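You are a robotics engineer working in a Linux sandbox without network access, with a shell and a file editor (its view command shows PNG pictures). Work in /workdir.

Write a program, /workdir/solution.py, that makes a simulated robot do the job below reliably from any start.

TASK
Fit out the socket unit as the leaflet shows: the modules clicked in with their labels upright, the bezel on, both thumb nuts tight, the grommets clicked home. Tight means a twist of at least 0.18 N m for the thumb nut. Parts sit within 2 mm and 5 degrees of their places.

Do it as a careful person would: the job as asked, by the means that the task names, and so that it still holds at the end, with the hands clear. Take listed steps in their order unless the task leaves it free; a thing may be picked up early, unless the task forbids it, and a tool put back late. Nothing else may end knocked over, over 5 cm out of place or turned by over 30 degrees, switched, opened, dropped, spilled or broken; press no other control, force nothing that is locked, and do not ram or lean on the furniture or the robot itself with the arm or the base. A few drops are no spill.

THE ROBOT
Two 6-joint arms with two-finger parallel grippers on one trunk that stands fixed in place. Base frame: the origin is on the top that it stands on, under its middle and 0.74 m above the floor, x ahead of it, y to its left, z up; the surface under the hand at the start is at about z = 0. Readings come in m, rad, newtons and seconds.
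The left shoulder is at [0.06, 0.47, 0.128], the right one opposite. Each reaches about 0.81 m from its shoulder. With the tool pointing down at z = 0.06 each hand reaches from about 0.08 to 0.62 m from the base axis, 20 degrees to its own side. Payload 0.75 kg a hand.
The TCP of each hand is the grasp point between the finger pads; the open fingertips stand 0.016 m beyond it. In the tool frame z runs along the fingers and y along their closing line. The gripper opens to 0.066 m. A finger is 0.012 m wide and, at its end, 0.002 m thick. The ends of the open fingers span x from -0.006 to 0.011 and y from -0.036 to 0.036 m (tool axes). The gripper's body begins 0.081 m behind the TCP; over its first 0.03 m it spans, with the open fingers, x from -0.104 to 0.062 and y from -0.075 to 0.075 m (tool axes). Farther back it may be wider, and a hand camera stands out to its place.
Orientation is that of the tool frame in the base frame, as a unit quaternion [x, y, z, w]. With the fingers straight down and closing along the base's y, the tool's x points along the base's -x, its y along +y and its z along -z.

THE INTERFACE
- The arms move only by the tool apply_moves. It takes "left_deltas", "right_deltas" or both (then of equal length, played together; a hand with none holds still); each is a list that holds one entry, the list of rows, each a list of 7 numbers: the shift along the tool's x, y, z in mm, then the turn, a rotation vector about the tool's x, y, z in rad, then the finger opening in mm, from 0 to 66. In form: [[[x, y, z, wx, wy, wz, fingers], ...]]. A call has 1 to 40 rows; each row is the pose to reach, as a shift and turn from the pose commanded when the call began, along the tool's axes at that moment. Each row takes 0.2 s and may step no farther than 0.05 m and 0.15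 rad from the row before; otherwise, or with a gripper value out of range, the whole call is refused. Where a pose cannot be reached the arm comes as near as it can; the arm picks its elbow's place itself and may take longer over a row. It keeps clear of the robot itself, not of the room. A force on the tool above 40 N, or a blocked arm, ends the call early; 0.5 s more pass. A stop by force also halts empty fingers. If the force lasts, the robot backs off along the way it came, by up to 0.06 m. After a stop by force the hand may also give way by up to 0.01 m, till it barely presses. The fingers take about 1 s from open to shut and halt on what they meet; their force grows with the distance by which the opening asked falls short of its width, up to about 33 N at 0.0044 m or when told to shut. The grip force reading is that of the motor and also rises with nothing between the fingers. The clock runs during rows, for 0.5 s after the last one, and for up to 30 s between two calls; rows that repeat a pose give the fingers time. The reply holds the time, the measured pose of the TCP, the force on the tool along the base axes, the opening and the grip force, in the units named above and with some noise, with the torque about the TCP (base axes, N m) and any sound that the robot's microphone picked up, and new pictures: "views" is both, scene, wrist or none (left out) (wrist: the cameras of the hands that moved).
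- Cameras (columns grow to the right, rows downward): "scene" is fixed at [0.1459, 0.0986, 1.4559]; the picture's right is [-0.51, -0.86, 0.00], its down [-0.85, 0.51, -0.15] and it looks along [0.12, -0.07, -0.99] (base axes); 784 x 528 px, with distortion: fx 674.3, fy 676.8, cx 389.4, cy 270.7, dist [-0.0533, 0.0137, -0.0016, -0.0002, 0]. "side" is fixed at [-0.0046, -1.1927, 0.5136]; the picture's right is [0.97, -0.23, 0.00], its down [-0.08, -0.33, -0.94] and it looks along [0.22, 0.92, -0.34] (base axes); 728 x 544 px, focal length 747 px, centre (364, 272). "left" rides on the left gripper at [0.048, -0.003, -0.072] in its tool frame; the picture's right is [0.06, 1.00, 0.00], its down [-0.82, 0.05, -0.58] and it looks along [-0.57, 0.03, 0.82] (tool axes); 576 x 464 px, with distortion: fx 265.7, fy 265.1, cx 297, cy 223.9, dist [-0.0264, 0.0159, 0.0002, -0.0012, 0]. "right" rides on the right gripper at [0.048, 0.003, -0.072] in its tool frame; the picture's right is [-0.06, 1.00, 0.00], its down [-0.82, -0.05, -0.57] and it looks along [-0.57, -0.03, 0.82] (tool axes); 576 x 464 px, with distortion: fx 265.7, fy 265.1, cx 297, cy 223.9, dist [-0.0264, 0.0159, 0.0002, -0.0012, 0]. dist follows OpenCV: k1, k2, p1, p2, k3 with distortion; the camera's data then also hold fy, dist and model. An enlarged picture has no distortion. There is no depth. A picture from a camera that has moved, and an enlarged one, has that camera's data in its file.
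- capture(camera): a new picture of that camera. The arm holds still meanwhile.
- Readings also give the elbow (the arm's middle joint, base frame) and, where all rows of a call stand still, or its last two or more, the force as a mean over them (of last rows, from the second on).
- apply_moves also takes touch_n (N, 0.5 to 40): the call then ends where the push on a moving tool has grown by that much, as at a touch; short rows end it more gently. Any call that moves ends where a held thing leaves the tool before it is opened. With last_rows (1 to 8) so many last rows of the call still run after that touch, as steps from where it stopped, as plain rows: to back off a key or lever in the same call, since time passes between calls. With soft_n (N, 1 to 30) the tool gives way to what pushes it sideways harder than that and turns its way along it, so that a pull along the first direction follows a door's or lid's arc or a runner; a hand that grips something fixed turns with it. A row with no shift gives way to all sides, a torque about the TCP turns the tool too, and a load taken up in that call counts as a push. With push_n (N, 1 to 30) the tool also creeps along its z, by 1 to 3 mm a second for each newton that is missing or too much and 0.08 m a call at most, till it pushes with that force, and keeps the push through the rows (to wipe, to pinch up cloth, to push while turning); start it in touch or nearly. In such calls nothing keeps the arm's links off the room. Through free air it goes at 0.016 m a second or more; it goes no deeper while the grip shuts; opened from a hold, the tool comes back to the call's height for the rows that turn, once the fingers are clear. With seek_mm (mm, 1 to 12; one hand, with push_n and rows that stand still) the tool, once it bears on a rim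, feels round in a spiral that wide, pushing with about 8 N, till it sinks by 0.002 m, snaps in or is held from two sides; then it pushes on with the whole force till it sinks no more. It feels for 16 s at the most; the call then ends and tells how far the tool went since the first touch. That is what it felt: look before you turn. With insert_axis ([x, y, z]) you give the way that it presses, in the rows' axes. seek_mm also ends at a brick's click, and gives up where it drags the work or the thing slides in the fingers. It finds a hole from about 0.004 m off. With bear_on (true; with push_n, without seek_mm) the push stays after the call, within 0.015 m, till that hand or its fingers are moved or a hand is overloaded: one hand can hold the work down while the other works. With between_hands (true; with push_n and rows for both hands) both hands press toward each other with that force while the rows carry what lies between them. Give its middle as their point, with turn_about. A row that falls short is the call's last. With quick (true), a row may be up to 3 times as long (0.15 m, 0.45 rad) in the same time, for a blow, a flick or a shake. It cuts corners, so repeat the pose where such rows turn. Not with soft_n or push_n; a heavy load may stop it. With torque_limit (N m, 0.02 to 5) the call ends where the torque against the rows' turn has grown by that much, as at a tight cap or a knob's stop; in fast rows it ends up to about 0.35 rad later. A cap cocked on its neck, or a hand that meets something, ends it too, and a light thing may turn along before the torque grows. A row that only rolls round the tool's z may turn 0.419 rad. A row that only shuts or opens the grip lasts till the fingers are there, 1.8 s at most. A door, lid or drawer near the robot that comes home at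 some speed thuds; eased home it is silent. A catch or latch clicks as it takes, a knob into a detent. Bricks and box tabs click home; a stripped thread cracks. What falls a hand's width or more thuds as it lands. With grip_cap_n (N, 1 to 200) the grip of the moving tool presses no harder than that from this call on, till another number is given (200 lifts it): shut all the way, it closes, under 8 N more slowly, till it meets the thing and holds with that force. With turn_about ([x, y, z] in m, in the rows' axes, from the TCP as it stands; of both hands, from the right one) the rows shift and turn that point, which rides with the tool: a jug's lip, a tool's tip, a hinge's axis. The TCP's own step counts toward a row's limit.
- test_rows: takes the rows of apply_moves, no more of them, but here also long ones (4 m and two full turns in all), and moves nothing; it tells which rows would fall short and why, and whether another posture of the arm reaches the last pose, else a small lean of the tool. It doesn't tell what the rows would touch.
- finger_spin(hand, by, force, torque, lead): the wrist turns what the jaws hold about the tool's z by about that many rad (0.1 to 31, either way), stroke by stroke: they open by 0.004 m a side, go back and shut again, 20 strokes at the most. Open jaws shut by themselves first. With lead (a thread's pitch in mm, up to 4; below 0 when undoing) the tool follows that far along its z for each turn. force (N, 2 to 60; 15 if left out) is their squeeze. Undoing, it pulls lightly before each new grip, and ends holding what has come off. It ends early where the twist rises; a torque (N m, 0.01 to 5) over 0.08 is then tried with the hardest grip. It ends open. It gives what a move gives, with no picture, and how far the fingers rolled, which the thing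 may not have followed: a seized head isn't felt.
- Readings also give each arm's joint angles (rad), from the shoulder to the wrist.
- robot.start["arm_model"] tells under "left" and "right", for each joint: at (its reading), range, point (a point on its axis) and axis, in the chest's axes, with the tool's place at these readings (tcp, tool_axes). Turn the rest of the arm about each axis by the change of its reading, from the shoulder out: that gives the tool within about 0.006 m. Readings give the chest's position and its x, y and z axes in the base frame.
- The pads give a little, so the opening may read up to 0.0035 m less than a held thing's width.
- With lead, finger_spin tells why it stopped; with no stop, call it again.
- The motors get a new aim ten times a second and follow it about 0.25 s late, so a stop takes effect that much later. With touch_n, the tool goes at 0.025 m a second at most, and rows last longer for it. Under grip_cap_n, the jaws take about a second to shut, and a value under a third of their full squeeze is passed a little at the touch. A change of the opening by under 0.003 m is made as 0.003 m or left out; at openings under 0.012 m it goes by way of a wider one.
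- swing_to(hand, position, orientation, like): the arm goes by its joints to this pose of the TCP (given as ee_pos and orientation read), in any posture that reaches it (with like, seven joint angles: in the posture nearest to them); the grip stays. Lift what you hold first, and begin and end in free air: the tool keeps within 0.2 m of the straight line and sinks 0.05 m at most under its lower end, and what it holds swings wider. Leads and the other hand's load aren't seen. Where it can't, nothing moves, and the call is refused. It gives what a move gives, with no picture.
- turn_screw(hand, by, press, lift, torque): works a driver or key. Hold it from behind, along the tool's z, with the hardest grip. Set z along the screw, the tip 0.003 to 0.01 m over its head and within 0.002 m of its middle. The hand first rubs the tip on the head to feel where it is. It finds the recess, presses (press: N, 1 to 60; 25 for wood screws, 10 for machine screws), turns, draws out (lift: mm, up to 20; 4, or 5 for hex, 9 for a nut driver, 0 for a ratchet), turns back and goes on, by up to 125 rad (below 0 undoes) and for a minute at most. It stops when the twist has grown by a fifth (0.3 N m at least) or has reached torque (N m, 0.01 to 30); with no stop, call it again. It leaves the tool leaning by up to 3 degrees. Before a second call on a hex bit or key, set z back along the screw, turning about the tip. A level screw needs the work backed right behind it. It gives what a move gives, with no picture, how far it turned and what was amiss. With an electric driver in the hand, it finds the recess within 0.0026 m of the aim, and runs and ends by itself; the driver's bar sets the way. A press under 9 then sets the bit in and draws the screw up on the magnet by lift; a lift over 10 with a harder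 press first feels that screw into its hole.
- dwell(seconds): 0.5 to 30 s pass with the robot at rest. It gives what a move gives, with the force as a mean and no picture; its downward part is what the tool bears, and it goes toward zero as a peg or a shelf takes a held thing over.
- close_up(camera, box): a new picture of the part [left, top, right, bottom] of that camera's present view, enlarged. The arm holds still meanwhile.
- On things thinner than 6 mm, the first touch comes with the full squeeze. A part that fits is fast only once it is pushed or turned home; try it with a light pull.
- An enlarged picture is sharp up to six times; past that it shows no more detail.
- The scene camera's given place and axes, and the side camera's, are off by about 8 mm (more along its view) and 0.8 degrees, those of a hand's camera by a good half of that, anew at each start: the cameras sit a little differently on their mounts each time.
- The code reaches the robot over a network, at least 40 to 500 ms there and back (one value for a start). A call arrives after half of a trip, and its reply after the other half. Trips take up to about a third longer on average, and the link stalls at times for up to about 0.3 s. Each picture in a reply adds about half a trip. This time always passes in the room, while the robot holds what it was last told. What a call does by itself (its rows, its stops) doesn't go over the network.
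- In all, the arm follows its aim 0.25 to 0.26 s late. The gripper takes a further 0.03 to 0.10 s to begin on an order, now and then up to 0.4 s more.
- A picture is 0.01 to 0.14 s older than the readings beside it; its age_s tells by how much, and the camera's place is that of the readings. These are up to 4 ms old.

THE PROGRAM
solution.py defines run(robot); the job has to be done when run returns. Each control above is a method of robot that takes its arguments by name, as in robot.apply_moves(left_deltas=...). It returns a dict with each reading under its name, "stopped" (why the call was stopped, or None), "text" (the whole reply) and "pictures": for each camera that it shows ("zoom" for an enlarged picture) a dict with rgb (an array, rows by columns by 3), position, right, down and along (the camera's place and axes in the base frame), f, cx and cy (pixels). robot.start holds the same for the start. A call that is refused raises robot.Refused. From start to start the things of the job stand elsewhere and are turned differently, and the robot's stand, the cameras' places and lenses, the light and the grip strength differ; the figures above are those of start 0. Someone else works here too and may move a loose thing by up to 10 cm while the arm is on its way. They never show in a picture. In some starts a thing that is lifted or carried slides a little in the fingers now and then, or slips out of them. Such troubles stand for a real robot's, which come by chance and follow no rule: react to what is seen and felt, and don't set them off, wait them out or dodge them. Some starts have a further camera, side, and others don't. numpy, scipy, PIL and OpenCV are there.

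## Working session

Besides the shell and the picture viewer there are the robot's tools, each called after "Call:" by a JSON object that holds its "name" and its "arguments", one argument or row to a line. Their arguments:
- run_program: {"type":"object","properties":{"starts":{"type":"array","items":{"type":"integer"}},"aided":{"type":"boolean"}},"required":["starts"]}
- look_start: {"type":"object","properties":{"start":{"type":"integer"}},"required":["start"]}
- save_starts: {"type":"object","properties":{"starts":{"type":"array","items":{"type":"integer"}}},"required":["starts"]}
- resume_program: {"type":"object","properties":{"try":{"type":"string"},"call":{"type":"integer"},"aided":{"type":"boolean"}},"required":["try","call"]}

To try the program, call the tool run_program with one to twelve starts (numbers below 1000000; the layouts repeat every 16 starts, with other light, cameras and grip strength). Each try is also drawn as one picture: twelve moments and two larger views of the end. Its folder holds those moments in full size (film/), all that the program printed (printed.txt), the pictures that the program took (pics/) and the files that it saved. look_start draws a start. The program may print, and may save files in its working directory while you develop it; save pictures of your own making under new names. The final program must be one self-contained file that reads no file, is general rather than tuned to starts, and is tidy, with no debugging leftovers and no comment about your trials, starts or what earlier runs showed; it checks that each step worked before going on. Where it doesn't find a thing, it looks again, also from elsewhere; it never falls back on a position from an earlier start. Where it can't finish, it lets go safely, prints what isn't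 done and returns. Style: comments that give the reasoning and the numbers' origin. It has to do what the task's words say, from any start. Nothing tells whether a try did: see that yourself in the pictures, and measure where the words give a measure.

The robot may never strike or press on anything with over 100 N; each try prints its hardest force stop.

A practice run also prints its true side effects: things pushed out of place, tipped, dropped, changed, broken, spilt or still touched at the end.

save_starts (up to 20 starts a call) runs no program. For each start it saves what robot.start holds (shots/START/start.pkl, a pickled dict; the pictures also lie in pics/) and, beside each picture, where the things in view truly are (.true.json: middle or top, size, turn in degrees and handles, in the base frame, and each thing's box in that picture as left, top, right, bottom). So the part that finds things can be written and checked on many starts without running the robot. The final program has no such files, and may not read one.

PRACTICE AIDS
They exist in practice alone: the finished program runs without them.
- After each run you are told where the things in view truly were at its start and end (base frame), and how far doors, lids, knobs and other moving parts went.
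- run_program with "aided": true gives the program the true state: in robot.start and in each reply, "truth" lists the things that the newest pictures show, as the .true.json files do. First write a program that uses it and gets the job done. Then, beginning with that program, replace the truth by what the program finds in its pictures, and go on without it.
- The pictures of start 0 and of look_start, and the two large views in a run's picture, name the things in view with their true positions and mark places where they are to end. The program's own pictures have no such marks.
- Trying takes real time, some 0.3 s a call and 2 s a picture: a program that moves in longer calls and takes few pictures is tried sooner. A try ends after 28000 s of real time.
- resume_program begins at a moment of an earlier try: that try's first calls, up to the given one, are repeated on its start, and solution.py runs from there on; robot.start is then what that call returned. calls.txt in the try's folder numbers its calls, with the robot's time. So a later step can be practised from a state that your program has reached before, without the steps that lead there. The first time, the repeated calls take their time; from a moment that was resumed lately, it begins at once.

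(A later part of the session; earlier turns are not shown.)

```bash
cd /workdir; cat src/d_arm.py src/h_plan.py
```

```text
# ---------------------------------------------------------------- moving an arm

TIPS = np.array([3, 0, 16]) * MM        # the point between the fingertips, in the tool frame
WIDE = 66 * MM                          # the gripper's full opening


# Behind the fingers (tool frame, mm): their rail, the camera, the bracket opposite it, the wrist.
HAND_BODY = [slab(48, 150, -115, -80), slab(32, 40, -110, -62, 46), slab(96, 48, -155, -90, -68),
             drum(80, -230, -110, sides=8)]


def finger_prisms(opening):
    """The two wedge-shaped fingers in the tool frame."""
    finger = np.vstack([slab(55, 24, -62, -44, 2, 15), slab(12, 3, 16, 16, 3, 1.5)[:4]]) + Y * opening / 2
    return [finger, finger * (1, -1, 1)]


class Mishap(Exception):
    """A step didn't go as planned; the part in hand has to be seen to afresh."""


class Arm(Camera):
    """One arm: where its tool truly is, and moves that allow for its sag and friction.

    The true joint angles are the read ones plus offsets, which calibrate() finds. A joint comes to
    rest at aim + sag - band when it was moving up, and at aim + sag + band when it was moving down.
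    """
    STIFFNESS = np.array([43, 265, 227, 35, 50, 10])        # N m a radian, from the readings under load

    def __init__(self, robot, name):
        super().__init__(robot, name)
        self.chain = Chain(robot.start["arm_model"][name], robot.start["chest position"])
        self.offsets = np.zeros(6)
        self.learnt = np.zeros((2, 6))          # what is to be added to the usual sag and band
        self.clicks = 0                         # how many have been heard during its moves
        self.read(robot.start)
        self.mount = self.given_mount = inv(self.pose) @ given_pose(self.first)       # the camera in the tool frame
        self.aim, self.asked = self.q, WIDE
        self.adrift = True                      # whether the commanded pose is known only roughly
        self.load = self.grasp = self.hold = None       # what it holds, how, and its pose in the tool frame

    def read(self, reply):
        T = shift(np.array(reply[self.name + "_ee_pos"], float))
        T[:3, :3] = Rotation.from_quat(reply[self.name + "_orientation"]).as_matrix()
        self.q = self.chain.inverse(T)
        self.opening = reply[self.name + "_gripper_width"]
        self.force = np.array(reply[self.name + "_contact_force"], float)
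        self.twist = -T[:3, 2] @ reply[self.name + "_moment"]       # what resists a clockwise roll
        self.reply, self.clicks = reply, self.clicks + ("snap" in reply["text"])

    @property
    def pose(self):
        return self.chain.pose(self.q + self.offsets)

    def joints(self, T):
        return (self.chain.inverse(T) - self.offsets + np.pi) % (2 * np.pi) - np.pi

    def play(self, q):
        """Sag and band (rad); both grow with the lever that the arm's weight has about each joint."""
        T, points, axes = self.chain.forward(q)
        weights = np.array([[0, 0, 0], [.35, .35, .3], [0, .6, .4], [0, 0, 1], [0, 0, 1], [0, 0, 0]])
        lever = np.cross(weights @ [points[2], points[4], T[:3, 3]] - points, axes)[:, 2]
        usual = np.array([lever * (0, 50, 42, 33, 20, 0), (2.5, 4.5, 3, 3, 3.5, 3.5) + np.abs(lever) * (0, 25, 20, 10, 0, 0)])
        return usual / 1000 + self.learnt

    def learn(self, sense):
        """After a move through free air, the joints that moved tell their sag and their friction."""
        sag, band = self.play(self.q)
        miss = (self.q - (self.aim + sag - sense * band)) * np.abs(sense)
        self.learnt = np.clip(self.learnt + (0.35 * miss, -0.2 * miss * sense), [[-0.012], [-0.003]], [[0.012], [0.005]])

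    def send(self, aims, opening=None, **options):
        """Command these joint angles one after another, in as many rows and calls as that takes."""
        self.asked = self.asked if opening is None else opening
        stops = [self.aim, *aims]
        aims = np.vstack([way_between(a, b) for a, b in zip(stops, stops[1:])])
        for batch in np.array_split(aims, np.ceil(len(aims) / 24)):     # 24 rows turn by less than half a turn
            steps = inv(self.chain.pose(self.aim)) @ self.chain.pose(batch)
            self.play_rows([(*step[:3, 3] / MM, *rotvec(step)) for step in steps], batch[-1], **options)

    def play_rows(self, rows, aim, **options):
        rows = [[float(v) for v in (*row, self.asked / MM)] for row in rows]
        self.note(self.robot.apply_moves(**{self.name + "_deltas": [rows]}, **options), aim)

    def note(self, reply, aim):
        """Take in the reply to a move. After a stop, the robot holds the arm where it has got to."""
        self.read(reply)
        self.aim = aim
        if reply["stopped"]:
            self.lose_aim()
            raise Mishap(f"the {self.name} arm was stopped: {reply['stopped']}")

    def lose_aim(self):
        self.aim, self.adrift = self.q - self.play(self.q)[0], True

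    def roll(self, angle, **options):
        """Turn the wrist alone to that angle, in the long rows that are allowed for this."""
        by = angle - self.aim[5]
        angles = np.linspace(0, by, 2 + int(abs(by) / 0.41))[1:]
        self.play_rows([(0, 0, 0, 0, 0, a) for a in angles], np.r_[self.aim[:5], angle], **options)

    def seek(self):
        """Let the robot feel round for a hole under the load; the height tells whether it found one."""
        with contextlib.suppress(Mishap):
            self.grip(0, rows=2, push_n=6, seek_mm=4, insert_axis=(-self.chain.pose(self.aim)[2, :3]).tolist())
        self.swing(self.q)      # the search may have left the commanded pose a centimetre to the side

    def follow(self, goals, free=True, **options):
        """Lead the joints through these angles; each is aimed past its goal by its friction."""
        last, aims, sense = self.q, [], np.zeros(6)
        for goal in goals:
            moves = np.abs(goal - last) > 0.7e-3
            sense = np.where(moves, np.sign(goal - last), sense)
            last = np.where(moves, goal, last)
            sag, band = self.play(goal)
            aims.append(goal - sag + sense * band)
        self.send(aims, **options)
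        if free and not self.adrift:
            # Sag and friction explain up to 0.02 rad. Near its own body the robot silently cuts a move short.
            if np.abs(self.q - goals[-1]).max() > 0.02: P('   MISS', self.q - goals[-1])
            if np.abs(self.q - goals[-1]).max() > 0.03:
                self.lose_aim()
                raise Mishap(f"the {self.name} arm fell short of its goal")
            self.learn(sense)

    def allows(self, T, opening):
        """Whether the robot lets the tool go to T; it keeps the hand some 30 mm from the arm's own base."""
        if norm((T[:3, 3] - self.chain.shoulder)[:2]) > 0.27:
            return True
        rows, spin = [], np.zeros(3)
        for step in inv(self.chain.pose(self.aim)) @ self.chain.pose(np.linspace(self.aim, self.joints(T), 20)):
            vector = rotvec(step)       # past half a turn, the long way round keeps the rows in step
            spin = min(vector, vector * (1 - 2 * np.pi / (norm(vector) + 1e-9)), key=lambda v: norm(v - spin))
            rows.append([float(v) for v in (*step[:3, 3] / MM, *spin, min(opening, WIDE) / MM)])
        short = re.search(r"fall short: row ([\d, ]+)", self.robot.test_rows(**{self.name + "_deltas": [rows]})["text"])
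        return not short or str(len(rows)) not in short.group(1)

    def line(self, T, step=30 * MM, **options):
        """A straight move of the tool."""
        start = self.pose
        way = gap(start, T)
        count = int(np.ceil(max(norm(way[:3]) / step, norm(way[3:]) / (3.3 * step), 1)))
        goals = np.array([self.joints(nudge(start, way * (k + 1) / count)) for k in range(count)])
        low, high = self.chain.limits.T
        if np.abs(np.diff([self.q, *goals], axis=0)).max() > 1 or (np.clip(goals[-1], low, high) != goals[-1]).any():
            raise Mishap(f"the {self.name} arm's joints don't allow that move")
        self.follow(goals, **options)

    def settle(self, T, within):
        """Correct until it is that close to its place.

        The joints step by 1.5 mrad, which is up to 0.8 mm for the large ones. So the last bit is
        left to the wrist, whose short lever gives fine steps for a tilt too slight to matter.
        """
        for _ in range(6):
            if self.miss(T) < within:
                break
            goal = self.joints(T)
            if self.miss(T) < 2 * MM and abs(gap(self.pose, T)[2]) < 1.5 * MM:
                _, points, axes = self.chain.forward(self.q + self.offsets)
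                corners = carry(self.pose, self.corners())
                levers = np.stack([(np.cross(axes[k], corners - points[k]) * (1, 1, 0.2)).ravel() for k in (3, 4, 5)])
                goal = self.q + np.r_[0, 0, 0, np.linalg.lstsq(levers.T, self.misses(T).ravel(), rcond=None)[0]]
            self.follow([goal])
        return self.miss(T)

    def bear(self, T, force):
        """Push the fingertips straight down with some newtons, the tool being held up at about T.

        A deeper aim alone would also bend the wrist, whose side force jams a part in its hole.
        """
        q = self.joints(T)
        _, points, axes = self.chain.forward(q + self.offsets)
        bend = force * np.cross(carry(T, TIPS) - points, axes)[:, 2] / self.STIFFNESS
        sag, band = self.play(q)
        aim = q - sag + bend + band * np.tanh(bend / band)
        self.send(np.linspace(self.aim, aim, 6)[1:])

    def burden(self):
        """The solids of what it holds."""
        return placed(self.pose @ self.hold, self.load.shape.solids) if self.load else []

    def corners(self):
        """The corners of the load, or else round the fingertips, in the tool frame."""
        return carry(self.hold, self.load.shape.corners) if self.load else cube(TIPS, 0.012)

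    def misses(self, T):
        """How far each of them is from where it would be with the tool at T; height matters less."""
        return (carry(T, self.corners()) - carry(self.pose, self.corners())) * (1, 1, 0.2)

    def miss(self, T):
        return norm(self.misses(T)).max()

    def swing(self, q):
        """A long move by the joints; it also makes the commanded pose known again after a stop."""
        sense = np.sign(q - self.q) * (np.abs(q - self.q) > 0.02)
        sag, band = self.play(q)
        aim = q - sag + sense * band
        T = self.chain.pose(aim)
        self.note(self.robot.swing_to(hand=self.name, position=T[:3, 3].tolist(),
                                      orientation=Rotation.from_matrix(T[:3, :3]).as_quat().tolist(),
                                      like=np.insert(aim * self.chain.sense, 2, 0.0).tolist()), aim)
        self.adrift = False

    def grip(self, opening, rows=1, **options):
        """Set the fingers' opening (m) with the arm at rest."""
        self.send([self.aim] * rows, min(opening, WIDE), **options)

    def holds(self):
        """Whether the shut fingers stand as far apart as the load is wide; the pads give by up to 3.5 mm."""
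        return -5 * MM < self.opening - self.grasp.width < 2.5 * MM

    def frame(self, q=None):
        """What the whole picture would take in, now or from another posture, past the open fingers."""
        T = self.pose if q is None else self.chain.pose(q + self.offsets)
        return View(self.first, T @ self.mount, placed(T, map(planes_of, finger_prisms(WIDE))))

    def view(self, picture):
        """A picture of this hand's camera, placed by the calibrated arm."""
        fingers = placed(self.pose, map(planes_of, finger_prisms(self.opening)))
        view = View(picture, self.pose @ self.mount, fingers, self.gains)
        view.q = self.q
        return view

    def look(self, points=None):
        """The arm creeps on by some 0.4 mm after a move has ended, so it is let rest and read anew."""
        self.read(self.robot.dwell(seconds=0.5))
        return super().look(points)

    def shadow(self):
        """Solids that hold the whole arm with room to spare, for what it may hide."""
        T, joints, _ = self.chain.forward(self.q + self.offsets)
        links = [np.vstack([cube(joints[k], 0.06), cube(joints[k + 1], 0.06)]) for k in (1, 2)]
        hand = carry(T, np.vstack([*HAND_BODY, *finger_prisms(0.07)]) * (1.15, 1.15, 1))
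        return [planes_of(corners) for corners in (*links, hand)]


# ---------------------------------------------------------------- which hand, which grasp, by which way

HOVER = 55 * MM             # over a grasp, so that the fingertips and their load pass over all loose parts
GAPE = 14 * MM              # how much wider than a part the fingers open round it
REGRASP = 3.0               # the cost of setting a part down to take it anew; an awkward grasp costs 1 to 2
TIGHT = 8.0                 # the cost of a pose that doesn't keep the usual margins


def awkwardness(arm, relief, tools, opening):
    """A cost for each of some poses of the tool: infinite where the arm can't come down to it."""
    q = arm.joints(tools)
    costs = np.full(len(tools), np.inf)
    able = np.flatnonzero(reachable(arm, q) & reachable(arm, arm.joints(raised(tools, HOVER))))
    points, ranks = hand_points(round(min(opening, WIDE) / MM))
    for chunk in np.array_split(able, 1 + len(able) // 500):
        chunk = chunk[relief.spare(tools[chunk], points, 0) > 0]
        spare = relief.spare(tools[chunk], points, ranks)
        cramped = relief.spare(tools[chunk], points, ranks + 1) < np.minimum(spare, 0.01) - 0.014
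        _, _, elbow, forearm, bend, roll = q[chunk].T
        costs[chunk] = (0.6 * (1 + tools[chunk, 2, 2]) + 0.8 * cramped + np.clip(0.5 - spare / 0.008, 0, 0.5)
                        + TIGHT * (spare < 0)
                        + 0.15 * forearm ** 2 + 0.02 * roll ** 2 + 2 * np.maximum(np.abs(roll) - 2.7, 0)
                        + 2 * np.maximum(0.9 - elbow, 0) + 2 * np.maximum(elbow - 2.7, 0)
                        + 2 * np.maximum(0.6 - bend, 0))
    return costs


class Plan:
    """The cheapest way to bring a part to its seat, if need be by free spots where it is taken anew.

    A module that lies on its side has to be stood up in that way, and a part that the housing's
    nearer arm can't reach is passed on. Tables of costs run over poses, arms and grasps.
    """

    def __init__(self, bench, part):
        self.arms, self.part, self.kind = bench.arms, part, part.kind
        self.relief, self.housing, self.out = bench.relief(but=part), bench.housing.pose, bench.way_out(part)

    def costs(self, poses, grasps, same, gape=GAPE, slant=0.2):
        """The table of costs, and for each entry which of the turns in `same` gives it."""
        tools = np.array(poses)[:, None, None] @ np.array(same)[:, None] @ np.array([g.pose for g in grasps])
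        # The fingers close level, and the hand comes from at least 25 degrees above the table.
        fair = (np.abs(tools[..., 2, 1]) < slant) & (tools[..., 2, 2] < -0.42)
        widths = np.array([g.width for g in grasps])
        table = np.full((len(self.arms), *fair.shape), np.inf)
        for (arm, costs), width in itertools.product(zip(self.arms, table), set(widths)):
            chosen = fair & (widths == width)
            if chosen.any():
                costs[chosen] = awkwardness(arm, self.relief, tools[chosen], width + gape)
        table += [grasp.cost for grasp in grasps]
        return np.swapaxes(table.min(axis=2), 0, 1), np.swapaxes(table.argmin(axis=2), 0, 1)

    def seats(self):
        """While its face hasn't been read, a part may as well be the other way round."""
        same = self.kind.same
        return same if self.part.known or len(same) > 1 else [np.eye(4), turn(Z * np.pi)]

    def finishing(self, grasps):
        """The cost of fitting it from each grasp; it is let go before the fingers meet its neighbours."""
        lift = min(18 * MM, self.kind.entry - 5 * MM)
        costs, which = self.costs([raised(self.housing @ self.part.seat, lift)], grasps, self.seats(), 8 * MM)
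        lean = np.abs([g.lean for g in grasps])
        return np.where(lean > (0 if self.kind is NUT else 32), np.inf, costs[0] + lean / 25), which[0]

    def spots(self, rests):
        """Poses on the table with free room round them; the bezel is only ever put back where it was."""
        if self.kind is BEZEL:
            return []
        size = norm((self.part.shape.corners - self.part.shape.middle)[:, :2]).max()
        places = np.array([shift(x, y, 0.01) for x in np.arange(0.1, 0.52, 0.05) for y in np.arange(-0.4, 0.41, 0.05)])
        disc = np.vstack([drum(2 * size / MM * share, 0, 0)[:24] for share in (0.3, 0.6, 0.8, 1)])
        bases = np.min([norm(places[:, :2, 3] - arm.chain.shoulder[:2]) for arm in self.arms], axis=0)
        places = places[(self.relief.spare(places, disc, -1) > 0) & (bases > 0.24)]
        return [raised(place, -0.01) @ turn(Z * angle * DEG) @ rest for place in places for rest in rests
                for angle in range(0, 1 if self.kind.period == 1 and abs(rest[2, 2]) > 0.9 else 360, 30)]

    def outlooks(self):
        """Ever fuller answers to what is left to pay from each grasp and from each spot."""
        held = self.finishing(self.kind.grasps)[0]
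        yield held, [], np.zeros(0)
        for rests in (self.kind.rests[:1], self.kind.rests):
            spots = self.spots(rests)
            if spots:
                costs = self.costs(spots, self.kind.grasps, self.kind.same)[0]
                # The arms are best known near the housing, and the way on from there is short.
                costs += 1.5 * norm(np.array(spots)[:, :2, 3] - self.housing[:2, 3])[:, None, None]
                for _ in range(3):
                    lying = REGRASP + (costs + held).min(axis=(1, 2))
                    held = np.minimum(held, (costs + lying[:, None, None]).min(axis=0))
                yield held, spots, lying

    def taking(self):
        """The arm, the grasp, and the tool's pose in the part's frame, with which to take the part, or None."""
        pose, grasps = self.out @ self.kind.settled(self.part.pose), self.kind.grasps
        slant = 0.75 if self.kind.askew(pose) else 0.3
        costs, which = (table[0] for table in self.costs([pose], grasps, self.kind.same, GAPE, slant))
        for (held, _, _), good in zip(self.outlooks(), (REGRASP, 2 * REGRASP, 1e3)):
            total = costs + held + [[self.part.tried[arm, grasp] for grasp in grasps] for arm in self.arms]
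            for a, g in zip(*np.unravel_index(np.argsort(total, axis=None)[:40], total.shape)):
                way = self.kind.same[which[a, g]] @ grasps[g].pose
                if total[a, g] < good and self.arms[a].allows(raised(pose @ way, -3 * MM), grasps[g].width + GAPE):
                    return self.arms[a], grasps[g], way
        return None

    def bringing(self, arm):
        """Where the arm is to bring what it holds: a turn of its seat, or else None and a spot.

        Where nothing else will do, the spot is the one from which it was taken.
        """
        grasp, a = copy.copy(arm.grasp), self.arms.index(arm)
        grasp.pose = inv(arm.hold)
        direct, which = (table[a, 0] for table in self.finishing([grasp]))
        direct = direct if self.part.known else np.inf
        for _, spots, lying in self.outlooks() if direct > REGRASP else ():
            if spots:
                # The hold as seen may be some millimetres deeper than the one planned.
                above = raised(np.array(spots), 4 * MM)
                costs, turns = (table[:, a, 0] for table in self.costs(above, [grasp], self.kind.same))
                k = (costs + lying).argmin()
                if costs[k] + lying[k] < direct:
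                    return None, spots[k] @ self.kind.same[turns[k]]
                if direct < np.inf:
                    break
        return (self.kind.same[which], None) if direct < np.inf else (None, self.part.pose)
```

```bash
cd /workdir; cat src/a_geom.py src/c_kin.py src/f_cal.py
```

```text
import collections
import contextlib
import copy
import functools
import itertools
import math
import operator
import re

import cv2
import numpy as np
from scipy.spatial import ConvexHull
from scipy.spatial.transform import Rotation

MM = 1e-3
DEG = np.pi / 180
X, Y, Z = np.eye(3)
RANDOM = np.random.default_rng(0)


# ---------------------------------------------------------------- poses (4 x 4, metres)

def turn(vector):
    """The pose that only turns, by a rotation vector."""
    T = np.eye(4)
    T[:3, :3] = Rotation.from_rotvec(vector).as_matrix()
    return T


def shift(x, y=None, z=None):
    """The pose that only shifts, by a vector or by three numbers."""
    T = np.eye(4)
    T[:3, 3] = x if y is None else (x, y, z)
    return T


def inv(T):
    out = np.eye(4)
    out[:3, :3] = T[:3, :3].T
    out[:3, 3] = -T[:3, :3].T @ T[:3, 3]
    return out


def carry(T, points):
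    return points @ T[:3, :3].T + T[:3, 3]


def rotvec(T):
    return Rotation.from_matrix(T[:3, :3]).as_rotvec()


def gap(A, B):
    """The shift and the turn (base axes) that lead from pose A to pose B."""
    return np.r_[B[:3, 3] - A[:3, 3], rotvec(B @ inv(A))]


def nudge(T, step):
    """T shifted by step[:3] and turned about its own origin by step[3:] (base axes)."""
    out = turn(step[3:]) @ T
    out[:3, 3] = T[:3, 3] + step[:3]
    return out


def norm(v):
    return np.linalg.norm(v, axis=-1)


def raised(T, height):
    return shift(0, 0, height) @ T


def heading(T):
    return np.arctan2(T[1, 0], T[0, 0])


def level(T, z):
    """T stood level at height z, with its heading kept."""
    return shift(T[0, 3], T[1, 3], z) @ turn(Z * heading(T))


DOWN = turn(Y * np.pi)      # fingers straight down, closing along y


# ---------------------------------------------------------------- shapes

def slab(size_x, size_y, z0, z1, x=0.0, y=0.0):
    """Corners of a box, from millimetres: the lower ring, then the upper one."""
    ring = np.array([(-1, -1), (1, -1), (1, 1), (-1, 1)]) * (size_x / 2, size_y / 2) + (x, y)
    return np.array([(*p, z) for z in (z0, z1) for p in ring]) * MM


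def drum(diameter, z0, z1, x=0.0, y=0.0, sides=24):
    """Corners of an upright cylinder, likewise."""
    a = np.arange(sides) * 2 * np.pi / sides
    ring = np.c_[np.cos(a), np.sin(a)] * diameter / 2 / np.cos(np.pi / sides) + (x, y)
    return np.array([(*p, z) for z in (z0, z1) for p in ring]) * MM


def rim(prism):
    """The edges round the top of a slab or drum."""
    top = prism[len(prism) // 2:]
    return list(zip(top, np.roll(top, -1, axis=0)))


def edges_of(prism):
    """All its edges; a drum has no upright ones."""
    n = len(prism) // 2
    return rim(prism) + rim(prism[::-1]) + (list(zip(prism[:n], prism[n:])) if n == 4 else [])


def planes_of(corners):
    """A convex solid as its faces' planes: normal and offset, positive outside."""
    return np.unique(np.round(ConvexHull(corners).equations, 6), axis=0)


def placed(T, solids):
    back = inv(T)
    return [planes @ back for planes in solids]


def distance(points, planes):
    """How far points lie outside a convex solid (too little, off its corners)."""
    return (points @ planes[:, :3].T + planes[:, 3]).max(axis=-1)


def spread(segments, step):
    """Points along segments, about one step apart, each with its stretch of the segment."""
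    points, stretches = [], []
    for a, b in segments:
        n = max(1, round(norm(b - a) / step))
        points += [a + (b - a) * (i + 0.5) / n for i in range(n)]
        stretches += [(b - a) / n] * n
    return np.array(points), np.array(stretches)


def skin(corners, step):
    """Points on the faces of a convex solid, about one step apart and clear of its edges."""
    hull, points = ConvexHull(corners), []
    for plane in planes_of(corners):
        face = hull.points[np.abs(hull.points @ plane[:3] + plane[3]) < 1e-5]
        middle = face.mean(axis=0)
        sides = face[1:] - face[0]
        u = sides[norm(sides).argmin()] / norm(sides).min()
        axes = np.array([u, np.cross(plane[:3], u)])
        sizes = np.ptp((face - middle) @ axes.T, axis=0)
        counts = np.maximum(np.round(sizes / step), 1).astype(int)
        grid = itertools.product(*((np.arange(n) + 0.5) / n - 0.5 for n in counts))
        points += [middle + (np.array(cell) * sizes) @ axes for cell in grid]
    points = np.array(points)
    return points[distance(points, planes_of(corners)) < 1e-5]


def outline(corners, step):
    """Points all over a slab or drum: its corners, its edges and its faces."""
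    return np.vstack([corners, spread(edges_of(corners), step)[0], skin(corners, 1.5 * step)])


class Shape:
    """A thing as the cameras and the hands meet it: convex solids, edges, coloured faces."""

    def __init__(self, prisms, edges, paint=(), step=3 * MM):
        self.prisms, self.corners = list(prisms), np.vstack(prisms)
        self.solids = [planes_of(p) for p in prisms]
        self.points, self.stretches = spread(edges, step)
        self.paint = list(paint)            # pairs of a colour's name and points that have it
        self.middle = (self.corners.min(axis=0) + self.corners.max(axis=0)) / 2

    def joined(self, part, T, edged, painted):
        """This shape with another one fixed to it at T, with or without its edges and its colours."""
        both = copy.copy(self)
        both.prisms = self.prisms + [carry(T, p) for p in part.prisms]
        both.solids = self.solids + placed(T, part.solids)
        points = np.vstack([self.points, carry(T, part.points)])
        stretches = np.vstack([self.stretches, part.stretches @ T[:3, :3].T])
        bare = np.min([distance(points, planes) for planes in both.solids], axis=0) > -0.5 * MM
        bare[len(self.points):] &= edged
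        both.points, both.stretches = points[bare], stretches[bare]
        both.paint = self.paint + [(name, carry(T, spots)) for name, spots in part.paint if painted]
        return both


# ---------------------------------------------------------------- the arms' kinematics

def about(axis, angle):
    """Rotation matrices about the x, y or z axis (0, 1, 2), for one angle or many."""
    c, s = np.cos(angle), np.sin(angle)
    R = np.zeros(np.shape(angle) + (3, 3))
    i, j = (axis + 1) % 3, (axis + 2) % 3
    R[..., axis, axis] = 1
    R[..., i, i], R[..., i, j], R[..., j, i], R[..., j, j] = c, -s, s, c
    return R


class Chain:
    """The six turning joints of an arm: waist, shoulder, elbow, forearm roll, wrist bend, wrist roll.

    Both arms are alike but for the sense in which three joints are read. The links' lengths are
    those between the joint axes of robot.start["arm_model"].
    """
    UPPER = np.array([0.06, 0.0, 0.3])      # shoulder to elbow, with the shoulder at 0
    FORE, HAND = 0.3, 0.2                   # elbow to wrist, wrist to TCP
    TOOL = about(1, np.pi / 2)              # the tool's z runs along the hand's link

    def __init__(self, model, chest):
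        joints = [0, 1, 3, 4, 5, 6]
        self.sense = np.where([1, 0, 0, 1, 0, 1], np.sign(model["axis"][0][2]), 1.0)
        self.limits = np.sort(np.array(model["range"])[joints] * self.sense[:, None], axis=1)
        self.shoulder = np.array(model["point"][1]) + np.round(chest, 3)

    def forward(self, q):
        """The tool's pose, and a point and the direction of each joint's axis."""
        waist = about(2, q[..., 0])
        upper = waist @ about(1, q[..., 1])
        fore = upper @ about(1, q[..., 2] - np.pi / 2)
        rolled = fore @ about(0, q[..., 3])
        bent = rolled @ about(1, q[..., 4])
        elbow = self.shoulder + upper @ self.UPPER
        wrist = elbow + self.FORE * fore[..., 0]
        T = np.zeros(q.shape[:-1] + (4, 4))
        T[..., :3, :3] = bent @ about(0, q[..., 5]) @ self.TOOL
        T[..., :3, 3], T[..., 3, 3] = wrist + self.HAND * bent[..., 0], 1
        shoulder = np.broadcast_to(self.shoulder, elbow.shape)
        points = np.stack([shoulder, shoulder, elbow, wrist, wrist, wrist], axis=-2)
        axes = np.stack([waist[..., 2], waist[..., 1], upper[..., 1],
                         fore[..., 0], rolled[..., 1], bent[..., 0]], axis=-2)
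        return T, points, axes

    def pose(self, q):
        return self.forward(q)[0]

    def inverse(self, T):
        """Joint angles for one pose or many, elbow up and wrist bent down; out of reach, stretched."""
        R = T[..., :3, :3] @ self.TOOL.T
        wrist = T[..., :3, 3] - self.HAND * R[..., 0] - self.shoulder
        upper, span = norm(self.UPPER), norm(wrist)
        kink = np.arctan2(self.UPPER[0], self.UPPER[2])

        def corner(a, b, c):
            return np.arccos(np.clip((a * a + b * b - c * c) / (2 * a * b), -1, 1))

        waist = np.arctan2(wrist[..., 1], wrist[..., 0])
        shoulder = np.arccos(wrist[..., 2] / span) - corner(upper, span, self.FORE) - kink
        elbow = np.pi - corner(upper, self.FORE, span) + kink
        M = np.swapaxes(about(2, waist) @ about(1, shoulder + elbow - np.pi / 2), -1, -2) @ R
        return np.stack([waist, shoulder, elbow, np.arctan2(M[..., 1, 0], -M[..., 2, 0]),
                         np.arccos(np.clip(M[..., 0, 0], -1, 1)),
                         np.arctan2(M[..., 0, 1], M[..., 0, 2])], axis=-1)

    def jacobian(self, q):
        T, points, axes = self.forward(q)
        return np.c_[np.cross(axes, T[:3, 3] - points), axes].T


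def way_between(start, goal):
    """Joint angles on the straight way between two postures, in steps that one row can take."""
    span = np.abs(goal - start)
    count = int(np.ceil(max(span @ (0.6, 0.6, 0.45, 0.2, 0.2, 0) / 0.04, span.sum() / 0.115, 1)))
    return start + (goal - start) * np.linspace(0, 1, count + 1)[1:, None]


def least_squares(residual, count, rounds=4):
    """Gauss-Newton from zero; residuals beyond three standard deviations count less and less."""
    x = np.zeros(count)
    for k in range(rounds):
        r = residual(x)
        if k < 2:
            J = np.stack([(residual(x + step) - r) / 1e-6 for step in 1e-6 * np.eye(count)], axis=1)
        weight = 1 / (1 + (r / 3) ** 2) if k > 1 else np.ones(len(r))
        x -= np.linalg.solve(J.T @ (J * weight[:, None]), J.T @ (weight * r))
    return x


# ---------------------------------------------------------------- room to move

# The robot's own stand, measured in its pictures: the foot and the leaning pole, and the arms' bases.
STAND = ([drum(102, 0, 38), drum(74, 0, 95, -8)]
         + [drum(46, 0, z + 40, -0.36 * (z - 50), sides=12) for z in range(90, 500, 20)]
         + [prism for y in (-470, 470)
            for prism in (drum(205, 0, 20, 60, y), drum(135, 0, 85, 60, y), drum(110, 0, 180, 60, y))])
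STAND_SOLIDS = [planes_of(prism) for prism in STAND]


class Relief:
    """How high a point has to be, over each millimetre of the table, to keep clear of all obstacles."""
    MARGINS = (2, 3, 7, 12, 24)     # mm: at a pinch; for fingertips, fingers, the hand's body; with room to spare
    CORNER, SIZE = np.array([-400, -800]), (1300, 1600)

    def __init__(self, prisms, left, right):
        self.maps = np.empty((len(self.MARGINS), *self.SIZE), np.int16)
        prisms = sorted((p / MM for p in prisms), key=lambda p: p[:, 2].max())
        for heights, margin in zip(self.maps, self.MARGINS):
            heights[:] = min(margin, 9)
            for prism in prisms:
                foot = cv2.convexHull(np.round(prism[:, :2] - self.CORNER)[:, ::-1].astype(np.int32))
                top = int(prism[:, 2].max()) + margin
                cv2.fillConvexPoly(heights, foot, top)
                cv2.polylines(heights, [foot], True, top, 2 * margin)
        self.maps[:, :, :int(right / MM) - self.CORNER[1]] = 2000
        self.maps[:, :, int(left / MM) - self.CORNER[1]:] = 2000

    def heights(self, x, y, ranks):
        """All in millimetres; ranks tell which of the margins to keep."""
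        row, column = (np.clip(v - corner + 0.5, 0, size - 1).astype(np.int32)
                       for v, corner, size in zip((x, y), self.CORNER, self.SIZE))
        return self.maps[ranks, row, column]

    def spare(self, poses, points, ranks):
        """For each pose, the least height (m) to spare under points that ride with it."""
        world = (np.float32(poses[:, :3, :3] / MM) @ np.float32(points.T)) + np.float32(poses[:, :3, 3:] / MM)
        return (world[:, 2] - self.heights(world[:, 0], world[:, 1], ranks)).min(axis=1) * MM

    def drape(self, points):
        """Points over the table, each lifted by the height of what stands under it."""
        heights = self.heights(points[..., 0] / MM, points[..., 1] / MM, 0) - self.MARGINS[0]
        return points + heights[..., None] * Z * MM


@functools.cache
def hand_points(opening):
    """Points all over the hand (opening in mm), and which of the margins each has to keep."""
    fingers = []
    for prism in finger_prisms(opening * MM):
        base, tip = prism[4:8], prism[8:]
        for share in (0, 0.08, 0.18, 0.3, 0.45, 0.6, 0.8, 1):
            ring = tip + (base - tip) * share
            fingers += [*ring, *(ring + np.roll(ring, 1, axis=0)) / 2]
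    body = np.vstack([outline(prism, 18 * MM) for prism in HAND_BODY[:3]] + [HAND_BODY[3]])
    body = body[(body[:, 2] > -0.1) | (np.abs(body[:, 0]) > 0.03) | (np.abs(body[:, 1]) > 0.07)]
    points = np.vstack([fingers, body])
    return points, 1 + np.digitize(-points[:, 2], (0.0, 0.055))


def reachable(arm, q):
    """Whether joint angles keep clear of the limits, of a stretched elbow and of a straight wrist."""
    low, high = arm.chain.limits.T
    return (((q > low + 0.05) & (q < high - 0.05)).all(axis=-1)
            & (q[..., 2] > 0.5) & (q[..., 2] < 2.98) & (q[..., 4] > 0.3) & (np.abs(q[..., 3]) < 2.0))


# ---------------------------------------------------------------- calibration

# What the robot's description leads one to expect of six joint offsets and of the camera's mount.
USUAL_ERRORS = np.array([.02, .007, .007, .05, .04, .06, .004, .004, .006, .007, .007, .007])


def lookouts(arm, target, relief, count, steepness):
    """Of so many random postures whose camera looks at a point, those that the arm can take."""
    poses = []
    for _ in range(count):
        R = turn(np.r_[RANDOM.normal(0, 0.35, 2), 0]) @ turn(Z * RANDOM.uniform(-np.pi, np.pi)) @ DOWN
        # The fingers hide the picture's lower part, so the point is put above its middle.
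        sight = np.array([RANDOM.uniform(-0.35, -0.1), RANDOM.uniform(-0.3, 0.3), 1]) * RANDOM.uniform(0.2, 0.27)
        if -(R[:3, :3] @ sight)[2] > steepness * norm(sight):
            poses.append(shift(target - R[:3, :3] @ (arm.mount[:3, 3] + sight)) @ R)
    poses = np.array(poses)
    q = arm.joints(poses)
    return q[reachable(arm, q) & (np.abs(q[:, 3]) < 1.3) & (relief.spare(poses, hand_points(66)[0], -1) > 0.02)]


def viewpoints(arm, housing, relief, count):
    """Postures from which pictures of the housing tell the most about the arm's errors."""
    q = lookouts(arm, housing[:3, 3], relief, 2500, 0.82)       # from lower down, bevels falsify its edges
    T, points, axes = arm.chain.forward(q)
    # How the housing seems to move with each error, in units of what a picture resolves.
    eye, axes_of_tool = (T @ arm.mount)[:, None, :3, 3], np.swapaxes(T[:, :3, :3], 1, 2)
    effects = np.concatenate([np.concatenate(pair, axis=2) for pair in (
        (np.cross(axes, housing[:3, 3] - points), axes), (axes_of_tool, 0 * axes_of_tool),
        (np.cross(axes_of_tool, housing[:3, 3] - eye), axes_of_tool))], axis=1)
    effects = np.concatenate([effects * USUAL_ERRORS[:, None], np.tile(0.03 * np.eye(6)[[0, 1, 5]], (len(q), 1, 1))], axis=1)
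    effects /= (4e-4, 4e-4, 6e-4, 5e-3, 5e-3, 2e-3)
    gains, known, chosen = effects @ np.swapaxes(effects, 1, 2), np.eye(15), []
    for _ in range(count):
        worth = np.linalg.slogdet(known + gains)[1]
        worth[chosen] = 0
        chosen.append(int(worth.argmax()))
        known = known + gains[chosen[-1]]
    return sorted(q[chosen], key=lambda joints: joints[5])


def sight_housing(view, shape, housing, sure):
    """The housing in a hand's picture; before any calibration it may seem 50 mm and 8 degrees off."""
    turns, radius = ((-2, 0, 2), 0.025) if sure else (np.arange(-12, 13, 2), 0.07)
    found = search(view, shape, [housing @ turn(Z * a * DEG) for a in turns], radius, scale=700)
    fits = []
    for _, T in found[:1 if sure else 3]:
        # The bays' edges lie close together, so the coarse rounds start from several distances.
        for depth in (0,) if sure else (-0.012, 0, 0.012):
            start = shift(depth * view.pose[:3, 2]) @ T
            fits.append(refine([view], shape, start, doubt([10] * 3, [4] * 3),
                               widths=np.array([4, 3, 2, 1.2, 0.6, 0.3, 0.2]) * MM))
    return max(fits, key=lambda fit: fit.support, default=Fit(housing))


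def solve_calibration(sightings, housing):
    """Joint offsets and camera mounts under which all sightings agree on one level housing.

    sightings holds, for each arm, a list of views with the housing's fit in the camera's frame.
    Gives the housing's pose, and for each arm how badly each sighting agrees (1 is usual).
    """
    arms = [arm for arm in sightings if sightings[arm]]
    floor = doubt([0.3] * 3, [0.12] * 3)
    weights = {arm: np.array([np.linalg.cholesky(np.linalg.inv(np.linalg.inv(fit.information) + floor)).T
                              for _, fit in sightings[arm]]) for arm in arms}

    def unpack(x):
        return nudge(housing, np.r_[x[:2], 0, 0, 0, x[2]]), x[3:].reshape(-1, 12)

    def misses(arm, error, pose):
        q = np.array([view.q for view, _ in sightings[arm]])
        seen = np.array([fit.pose for _, fit in sightings[arm]])
        found = arm.chain.pose(q + error[:6]) @ nudge(arm.given_mount, error[6:]) @ seen
        turns = Rotation.from_matrix(found[:, :3, :3] @ pose[:3, :3].T).as_rotvec()
        return np.einsum("nij,nj->ni", weights[arm], np.c_[found[:, :3, 3] - pose[:3, 3], turns])

    def residual(x):
        pose, errors = unpack(x)
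        return np.concatenate([x[:3] / (0.02, 0.02, 0.03), (errors / USUAL_ERRORS).ravel(),
                               *(misses(arm, error, pose).ravel() for arm, error in zip(arms, errors))])

    pose, errors = unpack(least_squares(residual, 3 + 12 * len(arms), rounds=6))
    for arm, error in zip(arms, errors):
        arm.offsets, arm.mount = error[:6], nudge(arm.given_mount, error[6:])
    return pose, {arm: norm(misses(arm, error, pose)) / np.sqrt(6) for arm, error in zip(arms, errors)}
```

```bash
cd /workdir; cat src/b_see.py
```

```text
# ---------------------------------------------------------------- pictures

class View:
    """One picture, with the best known pose of its camera and the solids that block its sight."""

    def __init__(self, picture, camera_pose=None, blockers=(), gains=1.0):
        self.rgb = np.clip(picture["rgb"] * np.float32(gains), 0, 255).astype(np.uint8)
        self.focal = np.array([picture["f"], picture.get("fy", picture["f"])], float)
        self.centre = np.array([picture["cx"], picture["cy"]], float) - 0.5     # to pixel middles
        self.lens = np.array(picture.get("dist", np.zeros(5)), float)
        self.pose = given_pose(picture) if camera_pose is None else camera_pose
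        self.blockers = list(blockers)

    def project(self, points):
        c = carry(inv(self.pose), points)
        depth = np.maximum(c[..., 2], 1e-3)
        x, y = c[..., 0] / depth, c[..., 1] / depth
        r2 = np.minimum(x * x + y * y, 3.0)
        k1, k2, p1, p2 = self.lens[:4]
        radial = 1 + r2 * (k1 + k2 * r2)
        bent = np.stack([x * radial + 2 * p1 * x * y + p2 * (r2 + 2 * x * x),
                         y * radial + p1 * (r2 + 2 * y * y) + 2 * p2 * x * y], axis=-1)
        return bent * self.focal + self.centre

    def depth(self, points):
        return (points - self.pose[:3, 3]) @ self.pose[:3, 2]

    def scale(self, point):
        """Pixels a metre at that point."""
        return self.focal[0] / max(self.depth(point), 0.02)

    def margin(self, points):
        """How many pixels inside the picture points lie."""
        uv = self.project(points)
        inside = np.minimum(uv, np.array(self.rgb.shape[1::-1]) - 1 - uv).min(axis=-1)
        return np.where(self.depth(points) > 0.02, inside, -1e3)

    def clear(self, points, solids, slack):
        """Which points no solid hides; the solids count as smaller by slack."""
        seen = np.ones(len(points), bool)
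        rays = self.pose[:3, 3] - points
        for planes in solids:
            start = points @ planes[:, :3].T + planes[:, 3] + slack
            rate = rays @ planes[:, :3].T
            cross = -start / np.where(np.abs(rate) < 1e-12, 1e-12, rate)
            enter = np.where(rate < -1e-12, cross, 0).max(axis=1)
            leave = np.where(rate > -1e-12, cross, 1).min(axis=1)
            seen &= enter >= leave
        return seen

    def hides(self, planes, point, radius):
        """Whether a solid may hide anything within a radius of a point."""
        return not self.clear(point[None], [planes], -radius)[0]

    def faces(self, shape, T, points):
        """Which points of a shape at pose T aren't hidden by the shape itself."""
        return self.clear(carry(T, points), placed(T, shape.solids), 0.15 * MM)

    def open_to(self, points, others=()):
        """Which points lie in the picture, and behind nothing else."""
        return (self.margin(points) > 3) & self.clear(points, [*self.blockers, *others], -0.7 * MM)

    def shows(self, shape, T, points, others=()):
        return self.faces(shape, T, points) & self.open_to(carry(T, points), others)

    def around(self, point, radius, scale):
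        """The part within a radius of a point, shrunk to at most that many pixels a metre."""
        size = np.array(self.rgb.shape[1::-1])
        middle, reach = self.project(point), 1.25 * radius * self.scale(point) + 6
        low = np.clip(np.floor(middle - reach), 0, size - 16).astype(int)
        high = np.clip(np.ceil(middle + reach), low + 16, size).astype(int)
        new = np.maximum(np.round((high - low) * min(1.0, scale / self.scale(point))), 8).astype(int)
        part = copy.copy(self)
        part.rgb = cv2.resize(self.rgb[low[1]:high[1], low[0]:high[0]], tuple(map(int, new)),
                              interpolation=cv2.INTER_AREA)
        factor = new / (high - low)
        part.focal, part.centre = self.focal * factor, (self.centre - low + 0.5) * factor - 0.5
        return part

    def tones(self):
        """Logarithmic brightness, so that an edge is as strong in shade as in light."""
        return np.log(self.rgb.astype(np.float32) + 20)

    def trace(self, T, points, stretches):
        """Edge points in the picture: place, unit normal and half of the stretch that each stands for."""
        uv = self.project(carry(T, points))
        half = self.project(carry(T, points + stretches / 2)) - uv
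        along = half / (norm(half)[:, None] + 1e-9)
        return uv, along[:, ::-1] * (-1, 1), half


def given_pose(picture):
    axes = np.array([picture["right"], picture["down"], picture["along"]], float).T
    T = shift(np.array(picture["position"], float))
    T[:3, :3] = Rotation.from_matrix(axes).as_matrix()
    return T


def sample(image, uv):
    flat = uv.reshape(len(uv), -1, 2).astype(np.float32)
    values = cv2.remap(image, flat, None, cv2.INTER_LINEAR, borderMode=cv2.BORDER_REPLICATE)
    return values.reshape(*uv.shape[:-1], -1)


def edge_candidates(tones, uv, normal, half, reach):
    """The four strongest edges across each edge point: offsets (px) and strengths (0 to 1)."""
    across = np.arange(-np.ceil(reach) - 2, np.ceil(reach) + 2.1, 0.5)
    along = half * np.maximum(1, 2.5 / (norm(half) + 1e-9))[:, None]
    grid = (uv[:, None, None] + np.linspace(-1, 1, 9)[:, None, None] * along[:, None, None]
            + across[:, None] * normal[:, None, None])
    profile = sample(tones, grid).mean(axis=1)
    slope = norm(profile[:, 4:] - profile[:, :-4])
    slope = (slope[:, :-2] + 2 * slope[:, 1:-1] + slope[:, 2:]) / 4
    before, here, after = slope[:, :-2], slope[:, 1:-1], slope[:, 2:]
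    offset = across[4:-4] + 0.25 * (before - after) / np.minimum(before - 2 * here + after, -1e-9)
    # Most of a profile crosses no edge, so its lower slopes tell the picture's grain.
    grain = 0.015 + 1.5 * np.percentile(slope, 25)
    strength = np.where((here > before) & (here >= after), np.maximum(here - grain, 0), 0)
    best = np.argsort(-strength, axis=1)[:, :4]
    strength = np.take_along_axis(strength, best, axis=1)
    return np.take_along_axis(offset, best, axis=1), strength / (strength + 0.12)


class Fit:
    """A fitted pose, how many edge points it shows, the share of them that was found, and what they tell."""

    def __init__(self, pose, count=0, support=0.0, information=None):
        self.pose, self.count, self.support, self.information = pose, count, support, information


def refine(views, shape, T, doubt, expected=None, others=(), widths=(1.2 * MM, 0.6 * MM, 0.3 * MM, 0.2 * MM)):
    """Lay the shape's edges on those of the pictures, from a pose that is about right.

    Each edge point weighs the picture's edges near it, within widths that narrow from round to
    round. doubt (a 6 x 6 covariance, as in gap) tells how far the pose may leave the expected one.
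    """
    expected = T if expected is None else expected
    stiffness = np.linalg.inv(doubt)
    tones = [view.tones() for view in views]
    for width in widths:
        found = []
        for view, image in zip(views, tones):
            seen = view.shows(shape, T, shape.points, others)
            if seen.sum() < 8:
                continue
            points = shape.points[seen]
            uv, normal, half = view.trace(T, points, shape.stretches[seen])
            scale = view.scale(carry(T, shape.middle))
            sigma = max(width * scale, 0.65)
            # Bevels and blur bias whole edges alike, so many points tell little more than 30.
            error = np.hypot(0.25, 0.12 * MM * scale) * np.sqrt(max(1, len(points) / 30))
            found.append((view, points, uv, normal, sigma, error,
                          *edge_candidates(image, uv, normal, half, 3 * sigma)))
        if not found:
            return Fit(T)
        for _ in range(3):
            information, pull, shares = np.zeros((6, 6)), np.zeros(6), []
            for view, points, uv, normal, sigma, error, offset, strength in found:
                world = carry(T, points)
                now = view.project(world)
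                slope = np.stack([((view.project(world + 1e-5 * axis) - now) * normal).sum(axis=1) / 1e-5
                                  for axis in (X, Y, Z)], axis=1)
                J = np.c_[slope, np.cross(world - T[:3, 3], slope)] / error
                miss = offset - ((now - uv) * normal).sum(axis=1)[:, None]
                weight = strength * np.exp(-0.5 * (miss / sigma) ** 2)
                weight /= weight.sum(axis=1, keepdims=True) + 0.15
                shares.append(weight.sum(axis=1))
                information += J.T @ (J * shares[-1][:, None])
                pull += J.T @ (weight * miss).sum(axis=1) / error
            T = nudge(T, np.linalg.solve(information + stiffness, pull + stiffness @ gap(T, expected)))
    shares = np.concatenate(shares)
    return Fit(T, len(shares), shares.mean(), information)


def track(view, shape, T, doubt, others=(), starts=()):
    """Fit a shape that has probably stayed at T; starts are other poses from which to try.

    A wide search can be led astray by edges behind the thing, or to a tilt at which the thing
    hides its own faint edges. So it has to explain clearly more, and more yet for each degree.
    """
    def merit(fit):
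        return (fit.support - 0.15) * fit.count * (1 - 0.012 * norm(gap(T, fit.pose)[3:]) / DEG)

    close = refine([view], shape, T, doubt, None, others, np.array([0.5, 0.3, 0.2, 0.2]) * MM)
    wide = max((refine([view], shape, start, doubt, start, others, np.geomspace(2, 0.2, 5) * MM)
                for start in [T, *(starts if close.support < 0.6 else ())]), key=merit)
    return wide if merit(wide) > 1.07 * merit(close) else close


def doubt(shifts, turns, frame=np.eye(4)):
    """A covariance from standard deviations in mm and degrees, along the axes of a frame."""
    axes = np.kron(np.eye(2), frame[:3, :3])
    return axes @ np.diag(np.r_[np.multiply(shifts, MM), np.multiply(turns, DEG)] ** 2) @ axes.T


def edge_maps(view):
    """For eight directions, how clearly each pixel lies on or beside an edge that faces that way."""
    tones = cv2.GaussianBlur(view.tones(), (0, 0), 0.8)
    gx, gy = (cv2.Sobel(tones, cv2.CV_32F, *d) / 8 for d in ((1, 0), (0, 1)))
    xx, xy, yy = (cv2.blur((a * b).sum(axis=2), (3, 3)) for a, b in ((gx, gx), (gx, gy), (gy, gy)))
    maps = []
    for angle in np.arange(8) * np.pi / 8:
        c, s = np.float32(np.cos(angle)), np.float32(np.sin(angle))
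        across = np.maximum(c * c * xx + 2 * c * s * xy + s * s * yy, 0)
        strength = np.maximum(np.sqrt(across) - 1.5 * np.sqrt(np.maximum(xx + yy - across, 0)), 0)
        maps.append(strength / (strength + 0.04))
    return maps


# Colours as log(red / green) and log(blue / green), measured on the parts; light hardly changes them.
HUES = {"green": (-0.58, -0.45), "orange": (0.47, -0.70), "purple": (0.26, 0.47), "blue": (-0.38, 0.44),
        "yellow": (0.14, -1.15), "pink": (0.40, 0.10), "red": (1.12, -0.15), "brass": (0.21, -0.92),
        "card": (0.25, -0.45), "wood": (0.22, -0.38)}
WOOD = np.array([96, 74, 46.5])     # the table's red, green and blue in a usual picture


def colour_map(rgb, name):
    """How well each pixel has one of the HUES, or is any "grey", "dark", "light" or "glossy" dark (0 to 1)."""
    tones = np.log(rgb.astype(np.float32) + 12)
    a, b = tones[..., 0] - tones[..., 1], tones[..., 2] - tones[..., 1]

    def like(hue, strength, spread):
        x, y = HUES[hue]
        along, across = (a * x + b * y) / (x * x + y * y), (a * y - b * x) / math.hypot(x, y)
        return np.exp(-0.5 * (((along - strength) / 0.22) ** 2 + (across / spread) ** 2))

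    if name in HUES:
        # Glare washes out about half of a colour; a washed-out plastic mustn't be mixed up with the table.
        washed = 0.6 * like(name, 0.6, 0.16) * (1 if name in ("wood", "card") else 1 - like("wood", 1, 0.2))
        return np.maximum(like(name, 1, 0.12), washed)
    grey = np.exp(-0.5 * (a * a + (b + 0.02) ** 2) / 0.14 ** 2)
    # The mean tone is about 4.0 on a module's body, 4.35 on the housing and 4.9 on the bezel.
    dark = (4.6 - tones.mean(axis=-1)) / 0.35
    side = {"grey": 1, "dark": dark, "glossy": np.maximum(dark, 0.4), "light": 0.7 - dark}
    return grey * np.clip(side[name], 0, 1)


def search(view, shape, poses, radius, others=(), scale=1200.0, alone=False):
    """Try each pose at every shift within a radius; gives (score, pose) for each, the best first.

    The score (0 to 1) is the geometric mean of the shares of edges met, of faces that have their
    colours and, for a thing alone on the table, of bare wood round it. What is hidden counts as 0.3.
    """
    middle = carry(poses[0], shape.middle)
    part = view.around(middle, radius + norm(shape.corners - shape.middle).max() * 1.3, scale)
    reach = int(np.ceil(radius * part.scale(middle)))
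    rim_width = 2 + 2 * MM * part.scale(middle)
    maps = dict(enumerate(edge_maps(part)))
    maps.update({name: colour_map(cv2.blur(part.rgb, (3, 3)), name) for name in {"wood", *dict(shape.paint)}})
    side = 2 * reach + 1
    windows = {key: np.lib.stride_tricks.sliding_window_view(np.pad(image, reach, constant_values=0.1),
                                                             (side, side))
               for key, image in maps.items()}

    def total(key, uv):
        column, row = np.clip(np.round(uv).astype(int), 0, np.array(part.rgb.shape[1::-1]) - 1).T
        return windows[key][row, column].sum(axis=0)

    results = []
    for T in poses:
        facing = part.faces(shape, T, shape.points)
        seen = facing & part.open_to(carry(T, shape.points), others)
        if seen.sum() < 12:
            continue
        uv, normal, _ = part.trace(T, shape.points[seen], shape.stretches[seen])
        way = np.round(np.arctan2(normal[:, 1], normal[:, 0]) / (np.pi / 8)).astype(int) % 8
        terms = [(1, sum(total(k, uv[way == k]) for k in range(8)) / len(uv))]
        for name, points in shape.paint:
            points = points[part.shows(shape, T, points, others)]
            if len(points):
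                terms.append((min(1, len(points) / 12), total(name, part.project(carry(T, points))) / len(points)))
        if alone:
            terms.append((1, total("wood", halo(part.project(carry(T, shape.corners)), rim_width)) / 32))
        score = np.exp(sum(w * np.log(share + 0.01) for w, share in terms) / sum(w for w, _ in terms))
        score = 0.3 + (score - 0.3) * min(seen.sum() / min(facing.sum(), 130), 1)
        row, column = np.unravel_index(score.argmax(), score.shape)
        # The shift in the picture is taken as a shift across the table.
        spot = carry(T, shape.middle)
        here = part.project(spot)
        slope = np.stack([part.project(spot + MM * axis) - here for axis in (X, Y)], axis=1) / MM
        step = np.linalg.solve(slope.T @ slope + 1e3 * np.eye(2), slope.T @ (column - reach, row - reach))
        results.append((float(score[row, column]), shift(*step, 0) @ T))
    return sorted(results, key=lambda result: -result[0])


def rating(view, shape, fit, others=(), scale=1200.0, alone=False):
    """How sure a fit is (0 to 1): the colours tell what it is, the edges whether it lies exactly so."""
    found = search(view, shape, [fit.pose], 0.0, others, scale, alone)
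    return np.sqrt(fit.support * found[0][0]) if found else 0.0


def hue_share(view, shape, T, others):
    """The share of a shape's first coloured faces that is seen to have that colour."""
    name, points = shape.paint[0]
    points = carry(T, points[view.shows(shape, T, points, others)])
    return colour_map(sample(view.rgb, view.project(points)), name).mean() if len(points) else 0.0


def halo(uv, width):
    """32 points that lie that far outside the outline of some points in a picture."""
    ring = cv2.convexHull(uv.astype(np.float32))[:, 0].astype(float)
    sides = np.roll(ring, -1, axis=0) - ring
    lengths = norm(sides) + 1e-9
    way = (np.arange(32) + 0.5) / 32 * lengths.sum()
    k = np.searchsorted(np.cumsum(lengths), way)
    along = sides[k] / lengths[k, None]
    return ring[k] + along * (way - np.cumsum(lengths)[k] + lengths[k])[:, None] + width * along[:, ::-1] * (1, -1)


class Camera:
    """The scene camera. Its given pose is off by some 8 mm and 0.8 degrees, which `fix` makes good."""

    def __init__(self, robot, name):
        self.robot, self.name = robot, name
        self.first = robot.start["pictures"][name]
        self.fix = np.eye(4)
        # Each camera has its own cast and brightness; the table's wood, which all see at first, evens them out.
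        pixels = self.first["rgb"].reshape(-1, 3).astype(float)
        wood = pixels[(pixels[:, 0] > 1.2 * pixels[:, 2]) & (pixels[:, 1] > 25)]
        self.gains = np.clip(WOOD / np.median(wood, axis=0), 0.6, 1.5) if len(wood) > 1000 else 1.0

    def frame(self):
        """What the whole picture would take in now."""
        return View(self.first, self.fix @ given_pose(self.first))

    def view(self, picture):
        return View(picture, self.fix @ given_pose(picture), gains=self.gains)

    def look(self, points=None):
        """A new picture: the whole one, or the enlarged part that holds these points."""
        if points is None:
            return self.view(self.robot.capture(camera=self.name)["pictures"][self.name])
        size = np.array(self.first["rgb"].shape[1::-1])
        uv = np.clip(self.frame().project(points), 0, size)
        low, high = uv.min(axis=0), uv.max(axis=0)
        half = size / 2 * np.clip(((high - low) / size).max(), 1 / 6, 1)
        middle = np.clip((low + high) / 2, half, size - half)
        box = [int(round(v)) for v in (*(middle - half), *(middle + half))]
        return self.view(self.robot.close_up(camera=self.name, box=box)["pictures"]["zoom"])


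def cube(middle, reach):
    return middle + reach * np.array(list(itertools.product((-1, 1), repeat=3)))
```

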